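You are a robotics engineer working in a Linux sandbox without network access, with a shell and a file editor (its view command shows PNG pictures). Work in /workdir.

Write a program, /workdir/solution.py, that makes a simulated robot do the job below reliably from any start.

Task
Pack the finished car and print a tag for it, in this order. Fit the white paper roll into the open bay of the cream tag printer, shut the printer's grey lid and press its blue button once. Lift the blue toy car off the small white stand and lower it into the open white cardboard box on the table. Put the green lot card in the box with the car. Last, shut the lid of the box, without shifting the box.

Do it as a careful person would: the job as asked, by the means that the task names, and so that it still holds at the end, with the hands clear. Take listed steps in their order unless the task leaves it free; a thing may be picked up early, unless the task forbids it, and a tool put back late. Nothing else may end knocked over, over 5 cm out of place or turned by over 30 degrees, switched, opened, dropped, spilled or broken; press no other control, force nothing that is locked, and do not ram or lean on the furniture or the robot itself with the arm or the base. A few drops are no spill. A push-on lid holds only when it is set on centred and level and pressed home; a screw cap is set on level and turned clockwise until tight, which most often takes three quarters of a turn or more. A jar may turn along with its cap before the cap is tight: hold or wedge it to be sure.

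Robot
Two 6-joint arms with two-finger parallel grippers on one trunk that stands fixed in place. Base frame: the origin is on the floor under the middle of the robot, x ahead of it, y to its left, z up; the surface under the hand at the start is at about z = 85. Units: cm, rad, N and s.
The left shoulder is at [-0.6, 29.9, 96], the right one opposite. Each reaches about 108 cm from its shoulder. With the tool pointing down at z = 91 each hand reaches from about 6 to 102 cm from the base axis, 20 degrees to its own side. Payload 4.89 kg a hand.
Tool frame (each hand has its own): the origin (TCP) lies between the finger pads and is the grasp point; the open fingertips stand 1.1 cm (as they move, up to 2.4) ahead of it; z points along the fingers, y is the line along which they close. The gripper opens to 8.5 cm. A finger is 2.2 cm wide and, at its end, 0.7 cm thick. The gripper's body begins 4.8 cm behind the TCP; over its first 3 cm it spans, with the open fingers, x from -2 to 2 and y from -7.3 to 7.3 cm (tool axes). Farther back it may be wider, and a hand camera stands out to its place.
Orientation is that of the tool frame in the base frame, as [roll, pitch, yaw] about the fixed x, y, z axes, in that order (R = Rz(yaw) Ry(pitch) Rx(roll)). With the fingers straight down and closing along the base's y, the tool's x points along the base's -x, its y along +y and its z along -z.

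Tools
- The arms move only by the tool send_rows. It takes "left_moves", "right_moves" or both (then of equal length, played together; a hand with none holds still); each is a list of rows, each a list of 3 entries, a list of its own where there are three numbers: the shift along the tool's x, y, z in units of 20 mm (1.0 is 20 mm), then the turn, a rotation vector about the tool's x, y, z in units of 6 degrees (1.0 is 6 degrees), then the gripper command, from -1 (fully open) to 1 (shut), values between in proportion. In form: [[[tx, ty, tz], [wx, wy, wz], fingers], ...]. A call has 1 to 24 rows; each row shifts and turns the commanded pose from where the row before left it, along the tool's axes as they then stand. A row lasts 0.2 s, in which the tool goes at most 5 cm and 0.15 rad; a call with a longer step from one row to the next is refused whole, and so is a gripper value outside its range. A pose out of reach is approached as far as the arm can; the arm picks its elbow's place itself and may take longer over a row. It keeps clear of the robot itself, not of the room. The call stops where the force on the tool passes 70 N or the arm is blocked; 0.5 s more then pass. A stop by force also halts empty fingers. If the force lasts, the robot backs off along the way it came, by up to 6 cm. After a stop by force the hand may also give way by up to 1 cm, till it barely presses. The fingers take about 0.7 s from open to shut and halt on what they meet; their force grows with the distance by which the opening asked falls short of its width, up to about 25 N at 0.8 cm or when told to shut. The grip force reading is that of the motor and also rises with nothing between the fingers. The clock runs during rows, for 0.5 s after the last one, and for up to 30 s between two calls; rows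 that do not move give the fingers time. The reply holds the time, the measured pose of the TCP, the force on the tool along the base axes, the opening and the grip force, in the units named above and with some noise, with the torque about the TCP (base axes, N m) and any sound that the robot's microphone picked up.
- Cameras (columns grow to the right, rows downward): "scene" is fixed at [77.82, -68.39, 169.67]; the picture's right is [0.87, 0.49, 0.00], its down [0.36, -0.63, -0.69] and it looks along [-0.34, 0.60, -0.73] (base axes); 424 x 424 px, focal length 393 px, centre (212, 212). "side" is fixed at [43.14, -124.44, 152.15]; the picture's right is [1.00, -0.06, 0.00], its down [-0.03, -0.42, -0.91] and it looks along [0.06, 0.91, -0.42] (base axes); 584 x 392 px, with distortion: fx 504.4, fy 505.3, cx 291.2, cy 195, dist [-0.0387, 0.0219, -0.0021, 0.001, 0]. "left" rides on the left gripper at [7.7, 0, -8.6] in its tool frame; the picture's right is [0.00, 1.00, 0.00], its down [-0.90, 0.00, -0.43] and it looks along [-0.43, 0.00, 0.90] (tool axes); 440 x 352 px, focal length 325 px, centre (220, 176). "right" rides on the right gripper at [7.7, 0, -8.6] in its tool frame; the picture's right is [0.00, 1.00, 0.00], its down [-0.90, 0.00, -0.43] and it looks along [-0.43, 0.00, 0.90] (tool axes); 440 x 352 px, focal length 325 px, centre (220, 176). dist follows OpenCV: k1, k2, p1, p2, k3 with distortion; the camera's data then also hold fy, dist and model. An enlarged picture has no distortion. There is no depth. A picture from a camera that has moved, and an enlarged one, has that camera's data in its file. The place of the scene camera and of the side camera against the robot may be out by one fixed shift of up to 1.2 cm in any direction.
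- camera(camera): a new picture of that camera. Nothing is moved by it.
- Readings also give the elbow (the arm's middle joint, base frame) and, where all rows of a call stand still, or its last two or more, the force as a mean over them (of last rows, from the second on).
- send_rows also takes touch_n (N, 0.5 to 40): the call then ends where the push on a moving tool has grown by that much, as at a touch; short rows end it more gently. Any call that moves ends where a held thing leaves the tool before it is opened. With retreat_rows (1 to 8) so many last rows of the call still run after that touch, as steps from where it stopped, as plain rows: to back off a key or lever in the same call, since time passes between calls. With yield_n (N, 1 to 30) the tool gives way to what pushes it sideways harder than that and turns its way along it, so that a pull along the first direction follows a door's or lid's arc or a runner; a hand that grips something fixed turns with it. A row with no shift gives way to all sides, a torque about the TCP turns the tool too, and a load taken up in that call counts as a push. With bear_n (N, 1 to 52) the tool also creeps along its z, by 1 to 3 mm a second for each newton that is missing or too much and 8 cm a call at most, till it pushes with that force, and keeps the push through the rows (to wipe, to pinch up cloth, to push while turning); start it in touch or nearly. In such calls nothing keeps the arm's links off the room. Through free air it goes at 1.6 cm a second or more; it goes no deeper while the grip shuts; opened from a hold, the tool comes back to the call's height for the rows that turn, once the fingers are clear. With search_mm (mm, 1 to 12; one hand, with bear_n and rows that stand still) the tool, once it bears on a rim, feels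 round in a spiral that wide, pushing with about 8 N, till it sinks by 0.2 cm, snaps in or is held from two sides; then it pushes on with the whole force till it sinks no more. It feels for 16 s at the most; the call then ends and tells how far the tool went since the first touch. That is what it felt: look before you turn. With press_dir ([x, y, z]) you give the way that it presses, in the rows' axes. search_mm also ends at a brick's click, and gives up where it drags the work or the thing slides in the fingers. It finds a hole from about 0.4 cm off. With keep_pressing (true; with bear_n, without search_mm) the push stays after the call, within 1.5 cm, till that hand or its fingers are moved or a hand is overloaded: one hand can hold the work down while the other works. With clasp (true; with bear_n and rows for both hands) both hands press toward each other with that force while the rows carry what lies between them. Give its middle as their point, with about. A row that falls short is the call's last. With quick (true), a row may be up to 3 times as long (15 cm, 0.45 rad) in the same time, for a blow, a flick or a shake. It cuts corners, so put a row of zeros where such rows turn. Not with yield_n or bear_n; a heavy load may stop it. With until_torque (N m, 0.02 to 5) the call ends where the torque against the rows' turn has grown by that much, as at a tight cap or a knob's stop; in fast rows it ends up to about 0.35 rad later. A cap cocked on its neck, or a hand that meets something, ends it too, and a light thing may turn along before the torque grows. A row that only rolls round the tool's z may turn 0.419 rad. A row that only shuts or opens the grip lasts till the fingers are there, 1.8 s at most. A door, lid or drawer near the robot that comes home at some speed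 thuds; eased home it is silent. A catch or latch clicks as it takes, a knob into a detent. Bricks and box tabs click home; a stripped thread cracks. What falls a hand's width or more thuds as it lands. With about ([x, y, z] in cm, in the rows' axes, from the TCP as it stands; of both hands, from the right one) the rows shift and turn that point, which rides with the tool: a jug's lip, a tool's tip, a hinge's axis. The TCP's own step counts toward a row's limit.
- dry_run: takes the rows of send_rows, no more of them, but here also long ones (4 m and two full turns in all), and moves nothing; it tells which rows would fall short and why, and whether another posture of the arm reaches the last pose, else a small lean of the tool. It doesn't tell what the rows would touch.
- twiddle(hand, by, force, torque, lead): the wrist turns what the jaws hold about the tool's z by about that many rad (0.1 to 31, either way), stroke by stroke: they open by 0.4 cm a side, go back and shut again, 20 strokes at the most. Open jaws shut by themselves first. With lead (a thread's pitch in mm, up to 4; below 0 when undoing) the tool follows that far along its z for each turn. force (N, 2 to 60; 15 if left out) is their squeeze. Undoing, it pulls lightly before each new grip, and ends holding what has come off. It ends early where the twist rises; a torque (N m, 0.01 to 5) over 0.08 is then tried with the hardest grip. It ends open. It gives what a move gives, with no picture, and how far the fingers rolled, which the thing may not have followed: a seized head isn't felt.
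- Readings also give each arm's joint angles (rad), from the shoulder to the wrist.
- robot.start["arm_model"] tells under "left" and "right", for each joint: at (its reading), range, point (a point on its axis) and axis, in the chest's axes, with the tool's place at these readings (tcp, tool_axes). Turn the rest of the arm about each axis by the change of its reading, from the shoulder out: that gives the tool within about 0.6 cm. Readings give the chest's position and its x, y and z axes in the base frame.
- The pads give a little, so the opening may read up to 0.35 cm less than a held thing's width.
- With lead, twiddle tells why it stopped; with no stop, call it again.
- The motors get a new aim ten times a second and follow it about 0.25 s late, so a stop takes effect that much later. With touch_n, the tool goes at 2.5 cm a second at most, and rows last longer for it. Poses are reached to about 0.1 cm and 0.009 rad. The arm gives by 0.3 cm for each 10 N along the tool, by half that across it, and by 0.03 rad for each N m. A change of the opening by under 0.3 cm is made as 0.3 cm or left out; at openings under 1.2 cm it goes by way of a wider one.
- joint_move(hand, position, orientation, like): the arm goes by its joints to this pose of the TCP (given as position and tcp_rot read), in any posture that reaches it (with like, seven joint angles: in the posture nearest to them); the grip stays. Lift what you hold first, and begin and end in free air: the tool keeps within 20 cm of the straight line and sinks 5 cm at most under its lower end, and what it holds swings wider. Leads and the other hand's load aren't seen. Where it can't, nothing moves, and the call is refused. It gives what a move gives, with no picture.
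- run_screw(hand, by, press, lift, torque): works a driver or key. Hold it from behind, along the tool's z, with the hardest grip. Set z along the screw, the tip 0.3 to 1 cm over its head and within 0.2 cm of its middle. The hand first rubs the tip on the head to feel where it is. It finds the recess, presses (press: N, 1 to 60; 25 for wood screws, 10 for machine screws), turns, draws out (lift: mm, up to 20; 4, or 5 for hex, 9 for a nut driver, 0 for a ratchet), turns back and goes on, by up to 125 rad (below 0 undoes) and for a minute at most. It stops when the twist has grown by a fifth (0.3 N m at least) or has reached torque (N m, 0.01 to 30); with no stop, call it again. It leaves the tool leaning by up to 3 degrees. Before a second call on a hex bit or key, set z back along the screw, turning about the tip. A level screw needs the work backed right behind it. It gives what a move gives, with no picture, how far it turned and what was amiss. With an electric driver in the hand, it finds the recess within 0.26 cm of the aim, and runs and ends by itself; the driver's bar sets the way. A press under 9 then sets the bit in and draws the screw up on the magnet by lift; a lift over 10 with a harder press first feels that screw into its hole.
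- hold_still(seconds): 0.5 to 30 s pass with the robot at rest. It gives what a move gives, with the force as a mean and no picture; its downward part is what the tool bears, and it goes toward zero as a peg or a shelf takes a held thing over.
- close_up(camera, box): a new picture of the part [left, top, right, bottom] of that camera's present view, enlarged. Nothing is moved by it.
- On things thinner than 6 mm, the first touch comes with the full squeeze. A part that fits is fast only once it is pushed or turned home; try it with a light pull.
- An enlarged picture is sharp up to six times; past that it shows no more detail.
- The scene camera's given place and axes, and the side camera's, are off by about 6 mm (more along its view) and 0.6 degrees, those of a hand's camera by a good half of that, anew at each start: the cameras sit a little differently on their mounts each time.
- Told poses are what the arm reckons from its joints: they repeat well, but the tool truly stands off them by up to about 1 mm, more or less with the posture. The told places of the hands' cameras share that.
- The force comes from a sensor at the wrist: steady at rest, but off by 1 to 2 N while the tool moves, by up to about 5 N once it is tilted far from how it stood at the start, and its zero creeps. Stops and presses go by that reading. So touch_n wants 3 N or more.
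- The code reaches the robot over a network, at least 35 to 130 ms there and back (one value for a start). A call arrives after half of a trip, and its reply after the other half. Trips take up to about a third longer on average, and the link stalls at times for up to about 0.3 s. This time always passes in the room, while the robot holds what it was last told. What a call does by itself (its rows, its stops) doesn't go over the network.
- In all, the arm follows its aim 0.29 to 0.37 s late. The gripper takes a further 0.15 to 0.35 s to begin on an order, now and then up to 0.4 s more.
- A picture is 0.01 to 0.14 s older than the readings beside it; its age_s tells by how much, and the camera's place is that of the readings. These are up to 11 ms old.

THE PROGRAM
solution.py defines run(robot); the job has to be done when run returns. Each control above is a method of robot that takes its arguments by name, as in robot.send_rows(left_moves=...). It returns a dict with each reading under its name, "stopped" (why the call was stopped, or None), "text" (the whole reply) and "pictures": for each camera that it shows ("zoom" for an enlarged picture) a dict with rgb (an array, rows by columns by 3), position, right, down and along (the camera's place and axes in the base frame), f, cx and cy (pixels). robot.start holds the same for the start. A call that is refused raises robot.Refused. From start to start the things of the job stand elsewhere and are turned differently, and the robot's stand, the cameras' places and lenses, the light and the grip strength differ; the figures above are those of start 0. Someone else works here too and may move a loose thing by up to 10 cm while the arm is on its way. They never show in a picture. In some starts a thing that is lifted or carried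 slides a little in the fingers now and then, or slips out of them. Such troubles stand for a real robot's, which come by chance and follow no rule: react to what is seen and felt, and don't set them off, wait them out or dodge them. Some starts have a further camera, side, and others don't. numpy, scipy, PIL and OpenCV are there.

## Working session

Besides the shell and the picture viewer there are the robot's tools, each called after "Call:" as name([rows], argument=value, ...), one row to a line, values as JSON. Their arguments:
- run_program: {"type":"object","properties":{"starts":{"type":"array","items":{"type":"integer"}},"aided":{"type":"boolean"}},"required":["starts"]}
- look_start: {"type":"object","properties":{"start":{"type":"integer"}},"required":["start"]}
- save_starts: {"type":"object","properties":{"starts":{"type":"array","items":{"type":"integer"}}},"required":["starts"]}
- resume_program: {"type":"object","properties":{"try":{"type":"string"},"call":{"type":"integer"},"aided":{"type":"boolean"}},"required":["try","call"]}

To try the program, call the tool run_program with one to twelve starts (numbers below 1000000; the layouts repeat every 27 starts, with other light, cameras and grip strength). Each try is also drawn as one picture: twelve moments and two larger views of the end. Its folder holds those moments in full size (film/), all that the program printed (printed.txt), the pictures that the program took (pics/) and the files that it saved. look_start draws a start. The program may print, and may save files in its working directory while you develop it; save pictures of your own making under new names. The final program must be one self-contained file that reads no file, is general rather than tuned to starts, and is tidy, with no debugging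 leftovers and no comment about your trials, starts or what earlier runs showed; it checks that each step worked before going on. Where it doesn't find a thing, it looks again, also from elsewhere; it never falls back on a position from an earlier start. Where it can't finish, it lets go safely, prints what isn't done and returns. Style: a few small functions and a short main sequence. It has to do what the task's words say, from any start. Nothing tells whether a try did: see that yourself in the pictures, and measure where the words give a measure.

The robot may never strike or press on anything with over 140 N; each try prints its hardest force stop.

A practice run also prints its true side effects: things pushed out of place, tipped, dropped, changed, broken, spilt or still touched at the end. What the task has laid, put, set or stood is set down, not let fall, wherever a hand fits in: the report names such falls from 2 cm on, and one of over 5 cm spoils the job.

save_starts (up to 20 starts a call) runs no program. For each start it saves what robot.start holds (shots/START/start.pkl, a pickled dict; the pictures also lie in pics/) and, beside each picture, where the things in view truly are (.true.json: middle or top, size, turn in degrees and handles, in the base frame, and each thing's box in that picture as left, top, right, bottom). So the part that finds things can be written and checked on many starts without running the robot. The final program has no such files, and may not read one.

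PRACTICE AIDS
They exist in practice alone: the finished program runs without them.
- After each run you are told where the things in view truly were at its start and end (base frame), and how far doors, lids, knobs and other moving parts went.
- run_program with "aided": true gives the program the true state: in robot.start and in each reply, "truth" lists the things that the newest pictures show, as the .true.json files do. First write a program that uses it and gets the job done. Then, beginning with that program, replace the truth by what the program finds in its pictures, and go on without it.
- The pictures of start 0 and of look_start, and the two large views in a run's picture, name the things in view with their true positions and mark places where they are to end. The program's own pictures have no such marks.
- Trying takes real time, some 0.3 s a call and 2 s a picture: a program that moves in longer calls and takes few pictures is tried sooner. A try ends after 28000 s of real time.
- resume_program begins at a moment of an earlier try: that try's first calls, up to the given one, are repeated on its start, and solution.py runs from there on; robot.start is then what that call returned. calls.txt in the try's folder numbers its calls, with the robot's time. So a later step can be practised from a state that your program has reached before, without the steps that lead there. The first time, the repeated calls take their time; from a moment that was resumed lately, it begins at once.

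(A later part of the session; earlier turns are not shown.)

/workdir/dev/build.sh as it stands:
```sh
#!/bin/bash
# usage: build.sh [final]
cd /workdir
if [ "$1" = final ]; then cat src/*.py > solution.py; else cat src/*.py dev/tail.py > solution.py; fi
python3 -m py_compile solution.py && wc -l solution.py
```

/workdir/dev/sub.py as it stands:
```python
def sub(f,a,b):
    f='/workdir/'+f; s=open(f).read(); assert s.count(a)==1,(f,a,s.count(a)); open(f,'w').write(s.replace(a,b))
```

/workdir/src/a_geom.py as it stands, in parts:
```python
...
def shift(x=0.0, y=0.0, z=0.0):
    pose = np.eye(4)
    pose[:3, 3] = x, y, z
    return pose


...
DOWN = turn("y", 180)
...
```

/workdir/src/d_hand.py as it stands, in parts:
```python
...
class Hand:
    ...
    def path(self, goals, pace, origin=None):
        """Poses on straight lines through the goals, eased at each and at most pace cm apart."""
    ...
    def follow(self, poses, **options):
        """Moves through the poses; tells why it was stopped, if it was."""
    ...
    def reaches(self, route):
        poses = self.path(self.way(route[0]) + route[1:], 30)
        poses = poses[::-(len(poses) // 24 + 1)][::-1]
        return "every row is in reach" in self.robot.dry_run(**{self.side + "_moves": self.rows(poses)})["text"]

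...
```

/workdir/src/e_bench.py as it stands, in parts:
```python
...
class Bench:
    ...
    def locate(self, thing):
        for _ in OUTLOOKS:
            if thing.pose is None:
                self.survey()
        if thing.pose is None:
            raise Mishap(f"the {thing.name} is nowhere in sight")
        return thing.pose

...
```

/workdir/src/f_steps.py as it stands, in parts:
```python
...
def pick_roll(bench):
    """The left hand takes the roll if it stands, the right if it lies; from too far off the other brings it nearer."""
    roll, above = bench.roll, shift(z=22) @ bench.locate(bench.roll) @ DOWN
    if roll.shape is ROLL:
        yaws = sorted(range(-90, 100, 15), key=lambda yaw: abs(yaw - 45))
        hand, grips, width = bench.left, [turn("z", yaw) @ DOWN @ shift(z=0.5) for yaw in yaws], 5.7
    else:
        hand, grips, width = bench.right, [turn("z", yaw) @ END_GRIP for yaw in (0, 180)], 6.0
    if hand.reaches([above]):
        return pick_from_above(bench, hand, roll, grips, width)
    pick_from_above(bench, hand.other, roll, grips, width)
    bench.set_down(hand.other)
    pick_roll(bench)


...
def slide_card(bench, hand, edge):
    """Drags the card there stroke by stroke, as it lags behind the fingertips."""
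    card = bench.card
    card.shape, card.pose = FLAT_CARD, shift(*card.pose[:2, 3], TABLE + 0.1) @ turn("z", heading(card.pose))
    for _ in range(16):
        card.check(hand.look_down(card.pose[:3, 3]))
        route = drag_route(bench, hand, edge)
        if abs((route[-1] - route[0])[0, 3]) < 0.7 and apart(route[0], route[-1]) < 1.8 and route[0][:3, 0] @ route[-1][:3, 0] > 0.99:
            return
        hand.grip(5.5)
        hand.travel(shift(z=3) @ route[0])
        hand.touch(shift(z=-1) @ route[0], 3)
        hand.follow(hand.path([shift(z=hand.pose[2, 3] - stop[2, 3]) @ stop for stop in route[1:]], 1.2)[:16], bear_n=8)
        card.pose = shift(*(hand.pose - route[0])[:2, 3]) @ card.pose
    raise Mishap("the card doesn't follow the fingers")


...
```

```bash
cd /workdir && grep -v "check\|BOXMEAN\|room\|find " runs/040_start19/log.txt | cut -c1-170 | sed -n 1,70p
```

```text
[2] == load_roll t 0.0 cpu 1.4
[31] t=56.4 TRUTH tag roll [34.8, -21.5, 88.0] by 7.7 yaw 157.0 tilt 0 now None
[40] t=71.0 SEAT tag roll left [ 0.09 -0.04  2.51] z 88.4 tilt 0 w 5.77 
[42] t=74.8 SEAT tag roll left [ 0.17 -0.21 12.7 ] z 88.0 tilt 0 w 0.39 SLID
[42] t=74.8 send_rows stopped=stopped in row 5 (left hand): the held thing left the tool [] w=0.39,8.5
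[42] PRINT Trouble: the roll slipped out of the fingers
[43] t=76.1 TRUTH tag roll [35.0, -21.8, 88.0] by 0.4 yaw 152.0 tilt 0 now None
[53] share pale 0.0
[86] t=152.4 SEAT tag roll left [ 0.1  -0.    2.41] z 88.4 tilt 0 w 5.66 
[88] t=155.6 SEAT tag roll left [ 0.15 -0.09 15.85] z 88.0 tilt 0 w 0.9 SLID
[88] t=155.6 send_rows stopped=stopped in row 6 (left hand): the held thing left the tool [] w=0.9,8.5
[88] PRINT Trouble: the roll slipped out of the fingers
[99] share pale 0.0
[132] t=232.3 SEAT tag roll left [ 0.1  -0.03  2.49] z 88.4 tilt 0 w 5.62 
[134] t=239.2 SEAT tag roll left [-0.04 -0.04  2.91] z 112.8 tilt 35 w 5.62 SLID
[138] reseat roll q 0.51 by [-0.01 -0.    0.46] pivot -3.9 middle err [-0.11  0.05  0.07] tilt 41 true 42
[142] t=255.4 SEAT tag roll right [-0.06  0.    2.77] z 97.6 tilt 42 w 6.01 
[148] t=270.4 SEAT tag roll right [ 7.24 -2.79 12.71] z 87.9 tilt 90 w 7.57 SLID
[149] PRINT Trouble: INJECTED drop rollR after 21 at [ 68. -27. 102.]
[150] t=274.2 TRUTH tag roll [63.3, -26.1, 87.9] by 28.6 yaw -11.0 tilt 90 now None
[159] share pale 0.0
[192] t=350.4 SEAT tag roll right [ 0.74 -0.    2.8 ] z 88.3 tilt 90 w 6.01 
[197] t=366.8 send_rows stopped=stopped in row 12 (right hand): TOUCH [] w=8.5,6.01
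[197] touch short 2.6
[197] PRINT Trouble: the roll doesn't go into the bay
[207] t=388.5 SEAT tag roll right [ 0.51 -0.07  3.1 ] z 101.5 tilt 90 w 6.01 SLID
[209] t=393.1 send_rows stopped=stopped in row 10 (right hand): TOUCH [] w=8.5,6.01
[209] touch short 1.76
[210] t=394.6 TRUTH tag roll [40.0, -12.3, 87.9] by 27.1 yaw -90.0 tilt 90 now None
[216] share pale 0.0
[288] t=522.2 SEAT tag roll right [-0.17 -0.13  2.75] z 88.3 tilt 90 w 6.01 
[291] t=533.0 SEAT tag roll right [-0.05  0.03  3.21] z 99.7 tilt 90 w 6.01 SLID
[293] t=539.1 send_rows stopped=stopped in row 16 (right hand): TOUCH [] w=8.5,6.01
[293] touch short 1.07
[295] t=541.6 TRUTH tag roll [84.4, -25.6, 89.2] by 46.4 yaw 179.0 tilt 90 now None
[299] share pale 1.0
[299] == shut_printer t 546.7 cpu 35.6
[303] t=560.6 TRUTH printer lid [85.2, -25.5, 94.8] by 5.3 yaw None tilt None now 11.8
[304] t=562.9 TRUTH printer lid [85.1, -25.5, 93.9] by 0.9 yaw None tilt None now -0.0
[304] t=562.9 send_rows stopped=stopped in row 8 (right hand): TOUCH ['heard: click'] w=8.5,0.0
[304] touch short 0.9
[308] share pale 0.0
[308] == print_tag t 569.0 cpu 36.0
[311] t=577.0 TRUTH print button [77.5, -28.9, 93.2] by 0.3 yaw None tilt None now 0.24
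[311] t=577.0 send_rows stopped=stopped in row 9 (right hand): TOUCH ['heard: click'] w=8.5,0.0
[311] touch short 0.36
[312] t=578.3 TRUTH print button [77.5, -28.9, 93.5] by 0.3 yaw None tilt None now -0.0
[315] share pale 0.714
[315] == pack_car t 582.6 cpu 36.4
[332] t=621.3 SEAT toy car left [ 1.17 -0.05  3.39] z 91.9 tilt 0 w 5.66 
[341] reseat car q 0.45 by [-0.37 -0.    0.23] pivot 2.5 middle err [-0.14 -0.05  0.04] tilt 10 true 10
[344] lower_into_box (other 0.52) box q 0.52 at [35.68 12.74 93.7 ] 46 err [-0.1  -0.11 -0.  ] -0.0
[346] lower_into_box (other 0.30) box q 0.48 at [35.67 12.75 93.7 ] 46 err [-0.1 -0.1 -0. ] 0.2
[349] t=654.3 send_rows stopped=stopped in row 6 (left hand): TOUCH [] w=5.66,8.5
[349] touch short 1.32
[350] t=655.7 TRUTH toy car [40.4, 8.7, 88.9] by 31.5 yaw 137.0 tilt 0 now None
[356] == pack_card t 672.4 cpu 39.1
[379] t=726.8 TRUTH lot card [38.5, -36.8, 92.3] by 0.7 yaw -92.0 tilt 20 now None
[380] t=729.4 SEAT lot card right [ 0.13 -0.04  4.7 ] z 102.3 tilt 20 w 0.04 
[385] t=740.2 SEAT lot card right [-13.14 -14.91  26.93] z 85.0 tilt 180 w 1.6 SLID
[385] t=740.2 send_rows stopped= ['heard: thud'] w=8.5,1.6
[386] PRINT Trouble: INJECTED drop cardR after 58 at [ 43.  -3. 118.]
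[387] t=746.3 TRUTH lot card [45.9, -7.4, 85.0] by 31.2 yaw 82.0 tilt 180 now None
[396] share green 0.0
[438] t=846.3 send_rows stopped=stopped in row 11 (right hand): TOUCH [] w=8.5,5.54
[438] touch short 0.98
[439] t=850.3 TRUTH lot card [39.4, -13.4, 85.0] by 8.8 yaw 86.0 tilt 180 now None
[448] t=874.2 send_rows stopped=stopped in row 11 (right hand): TOUCH [] w=8.5,5.54
[448] touch short 0.97
[449] t=878.2 TRUTH lot card [32.8, -21.9, 85.0] by 10.8 yaw 89.0 tilt 180 now None
```

```bash
cd /workdir && grep -v "BOXMEAN\|room\|find " runs/040_start19/log.txt | cut -c1-170 | awk -F'[][]' '$2>=483 && $2<=570'; sed -n '490,496p' runs/040_start19/calls.txt | cut -c1-200; for s in 24 2 5; do echo "## $s"; grep -v "BOXMEAN" runs/040_start$s/log.txt | grep -A22 INJECTED | grep -v "find \(printer\|car\|box\|screw\)" | cut -c1-230 | head -14; done
```

```text
[483] t=959.3 send_rows stopped=stopped in row 10 (right hand): TOUCH [] w=8.5,5.5
[483] touch short 0.96
[484] t=962.3 TRUTH lot card [28.1, -24.4, 85.0] by 0.8 yaw 46.0 tilt 180 now None
[487] check (other 0.76) card q 0.76 at [ 27.92 -24.62  85.1 ] 45 err [-0.29 -0.02  0.1 ] -0.5
[491] t=977.9 send_rows stopped=stopped in row 11 (right hand): TOUCH [] w=8.5,5.54
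[491] touch short 0.94
[492] t=980.5 TRUTH lot card [27.1, -24.3, 85.0] by 1.0 yaw 29.0 tilt 180 now None
[494] t=981.7 send_rows stopped=stopped in row 3 (right hand): the held thing left the tool [] w=8.5,5.5
[494] PRINT Trouble: the right hand didn't get through: stopped in row 3 (right hand): the held thing left the tool; the commanded pose is now the measured one
[506] check (other 0.75) box q 0.75 at [35.89 12.79 93.7 ] 46 err [ 0.09 -0.08 -0.  ] 0.1
[510] check (other 0.71) box q 0.71 at [35.69 12.73 93.7 ] 46 err [-0.1   0.02 -0.  ] -0.0
[518] check (other 0.76) card q 0.76 at [ 26.92 -24.56  85.1 ] 29 err [-0.23 -0.06  0.1 ] -0.4
[523] t=1043.2 send_rows stopped=stopped in row 11 (right hand): TOUCH [] w=8.5,5.54
[523] touch short 0.95
[524] t=1045.1 TRUTH lot card [28.4, -23.9, 85.0] by 1.4 yaw 17.0 tilt 180 now None
[526] t=1046.3 send_rows stopped=stopped in row 3 (right hand): the held thing left the tool [] w=8.5,5.5
[526] PRINT Trouble: the right hand didn't get through: stopped in row 3 (right hand): the held thing left the tool; the commanded pose is now the measured one
[538] check (other 0.76) box q 0.76 at [35.91 12.8  93.7 ] 46 err [ 0.11 -0.09 -0.  ] 0.1
[542] check (other 0.73) box q 0.75 at [35.75 12.77 93.7 ] 46 err [-0.03  0.01 -0.  ] 0.2
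[550] check (other 0.78) card q 0.78 at [ 28.22 -24.04  85.1 ] 16 err [-0.21 -0.09  0.1 ] -0.6
[555] t=1107.2 send_rows stopped=stopped in row 11 (right hand): TOUCH [] w=8.5,5.54
[555] touch short 0.96
[556] t=1108.7 TRUTH lot card [27.7, -23.7, 85.0] by 0.7 yaw 13.0 tilt 180 now None
[560] check (other 0.79) card q 0.79 at [ 27.39 -23.89  85.1 ] 13 err [-0.25 -0.14  0.1 ] -0.4
[564] t=1127.9 send_rows stopped=stopped in row 10 (right hand): TOUCH [] w=8.5,5.54
[564] touch short 0.99
[565] t=1130.4 TRUTH lot card [27.3, -27.3, 85.0] by 3.6 yaw 11.0 tilt 180 now None
[568] check (other 0.78) card q 0.78 at [ 27.08 -27.5   85.1 ] 11 err [-0.25 -0.15  0.1 ] -0.9
490 975.1 s send_rows
491 977.9 s send_rows
492 980.5 s send_rows
493 980.6 s dry_run
494 981.7 s send_rows
495 982.8 s send_rows
496 984.8 s send_rows
## 24
[52] PRINT Trouble: INJECTED drop rollR after 11 at [ 58. -30. 101.]
[53] t=100.7 TRUTH tag roll [58.3, -28.4, 89.4] by 24.1 yaw 12.0 tilt 90 now None
[62] check (other 0.76) printer q 0.76 at [ 77.61 -33.88  93.97] 0 err [0.11 0.02 0.07] 0.2
[62] share pale 0.0
[64] check (other 0.77) printer q 0.77 at [ 77.57 -33.87  93.97] 0 err [0.07 0.03 0.07] 0.2
[85] find roll q 0.36 at [74.96  1.1  89.24] 0 err [16.66 29.5  -3.16] 0.0
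[85] find lying q 0.68 at [ 58.51 -28.13  89.78] -169 err [0.26 0.23 0.38] -1.0
[86] DRY right hand would fall short: row 16, 17, 18, 19 (row 16: joint 6 at its end (1 is at the shoulder); short by 0.8 cm and 0.122 rad; another posture of the arm reaches the last pose)
[86] room 2 of 2 3.15
[87] DRY left hand would fall short: row 14, 15, 16, 17, 18 (row 14: joint 3 at its end (1 is at the shoulder); short by 1.3 cm and 0.035 rad; another posture of the arm reaches the last pose)
[88] DRY left hand would fall short: row 6, 7, 8 (row 6: joint 3 at its end (1 is at the shoulder); short by 6.6 cm and 0.017 rad; another posture of the arm reaches the last pose)
[88] PRINT Trouble: the left hand has no way to get there
[96] check (other 0.79) printer q 0.79 at [ 77.59 -33.89  93.96] 0 err [0.09 0.01 0.06] 0.2
[98] DRY right hand would fall short: row 16, 17, 18, 19 (row 16: joint 6 at its end (1 is at the shoulder); short by 0.8 cm and 0.122 rad; another posture of the arm reaches the last pose)
## 2
[52] PRINT Trouble: INJECTED drop rollR after 22 at [ 75. -32. 102.]
[53] t=105.7 TRUTH tag roll [75.9, -31.0, 90.7] by 31.1 yaw 4.0 tilt 94 now None
[62] check (other 0.77) printer q 0.77 at [ 82.49 -33.94  94.13] -0 err [-0.01 -0.04  0.23] -0.3
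[62] share pale 0.0
[64] check (other 0.77) printer q 0.77 at [ 82.5  -33.93  94.12] -0 err [-0.   -0.03  0.22] -0.2
[85] find roll q 0.29 at [15.73 39.67 90.76] 0 err [-60.17  70.67  -2.94] 0.0
[85] find lying q 0.61 at [ 75.48 -30.84  91.73] -177 err [-0.41  0.19  1.03] -1.5
[86] DRY right hand would fall short: row 17, 18, 19 (row 17: joint 6 at its end (1 is at the shoulder); short by 1.2 cm and 0.105 rad; another posture of the arm reaches the last pose)
[86] room 2 of 2 3.28
[87] DRY left hand would fall short: row 12, 13, 14, 15, 16, 17, 18, 19 (row 12: joint 3 at its end (1 is at the shoulder); short by 1.1 cm and 0.035 rad; no clear posture reaches the last pose from here)
[88] DRY left hand would fall short: row 5, 6, 7, 8, 9 (row 5: joint 3 at its end (1 is at the shoulder); short by 13.8 cm and 0.0 rad; no clear posture reaches the last pose from here)
[88] PRINT Trouble: the left hand has no way to get there
[96] check (other 0.80) printer q 0.80 at [ 82.48 -33.92  94.1 ] -0 err [-0.02 -0.02  0.2 ] -0.2
[98] DRY right hand would fall short: row 17, 18, 19 (row 17: joint 6 at its end (1 is at the shoulder); short by 1.2 cm and 0.105 rad; another posture of the arm reaches the last pose)
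## 5
[52] PRINT Trouble: INJECTED drop rollR after 30 at [ 72. -27. 102.]
[53] t=109.2 TRUTH tag roll [69.3, -25.9, 87.9] by 20.2 yaw 179.0 tilt 90 now None
[62] check (other 0.73) printer q 0.73 at [ 82.51 -28.95  93.94] -0 err [ 0.01 -0.05  0.04] -0.4
[62] share pale 0.0
[64] check (other 0.75) printer q 0.75 at [ 82.5  -28.93  93.97] -0 err [-0.   -0.03  0.07] -0.4
[85] find roll q 0.33 at [ 70.32 -27.42 102.01] 0 err [ 1.02 -1.52 11.11] 0.0
[85] find lying q 0.73 at [ 69.61 -26.18  88.06] 180 err [-0.32  0.27  0.16] 0.5
[86] DRY right hand would fall short: row 18 (row 18: joint 6 at its end (1 is at the shoulder); short by 0.4 cm and 0.035 rad; no clear posture reaches the last pose from here; it does with the tool turned by [-0.192, -0.192, 0.0
[86] room 2 of 2 4.94
[87] DRY left hand would fall short: row 14, 15, 16, 17, 18, 19 (row 14: joint 3 at its end (1 is at the shoulder); short by 3.1 cm and 0.122 rad; no clear posture reaches the last pose from here; it does with the tool turned by [
[88] DRY left hand would fall short: row 5, 6, 7, 8, 9 (row 5: joint 3 at its end (1 is at the shoulder); short by 3.6 cm and 0.0 rad; no clear posture reaches the last pose from here; it does with the tool turned by [-0.524, 0.0,
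[88] PRINT Trouble: the left hand has no way to get there
[96] check (other 0.75) printer q 0.75 at [ 82.5  -28.95  93.92] -1 err [ 0.   -0.05  0.02] -0.6
[98] DRY right hand would fall short: row 18 (row 18: joint 6 at its end (1 is at the shoulder); short by 0.4 cm and 0.035 rad; no clear posture reaches the last pose from here; it does with the tool turned by [-0.192, -0.192, 0.0
```

```bash
cd /workdir && python3 - <<'EOF'
import sys; sys.path.insert(0,'dev')
from sub import sub
sub('src/f_steps.py','''    roll, above = bench.roll, shift(z=22) @ bench.locate(bench.roll) @ DOWN
''','''    roll, above = bench.roll, shift(z=20) @ bench.locate(bench.roll)
''')
sub('src/f_steps.py','''    if hand.reaches([above]):
''','''    if any(hand.reaches([above @ grip]) for grip in grips):
''')
sub('src/f_steps.py','''        card.pose = shift(*(hand.pose - route[0])[:2, 3]) @ card.pose
''','''        card.pose = shift(*(hand.pose - route[0])[:2, 3]) @ card.pose
        hand.follow(hand.path([shift(z=4) @ hand.pose], 2))
''')
EOF
dev/build.sh
```

```text
1158 solution.py
```

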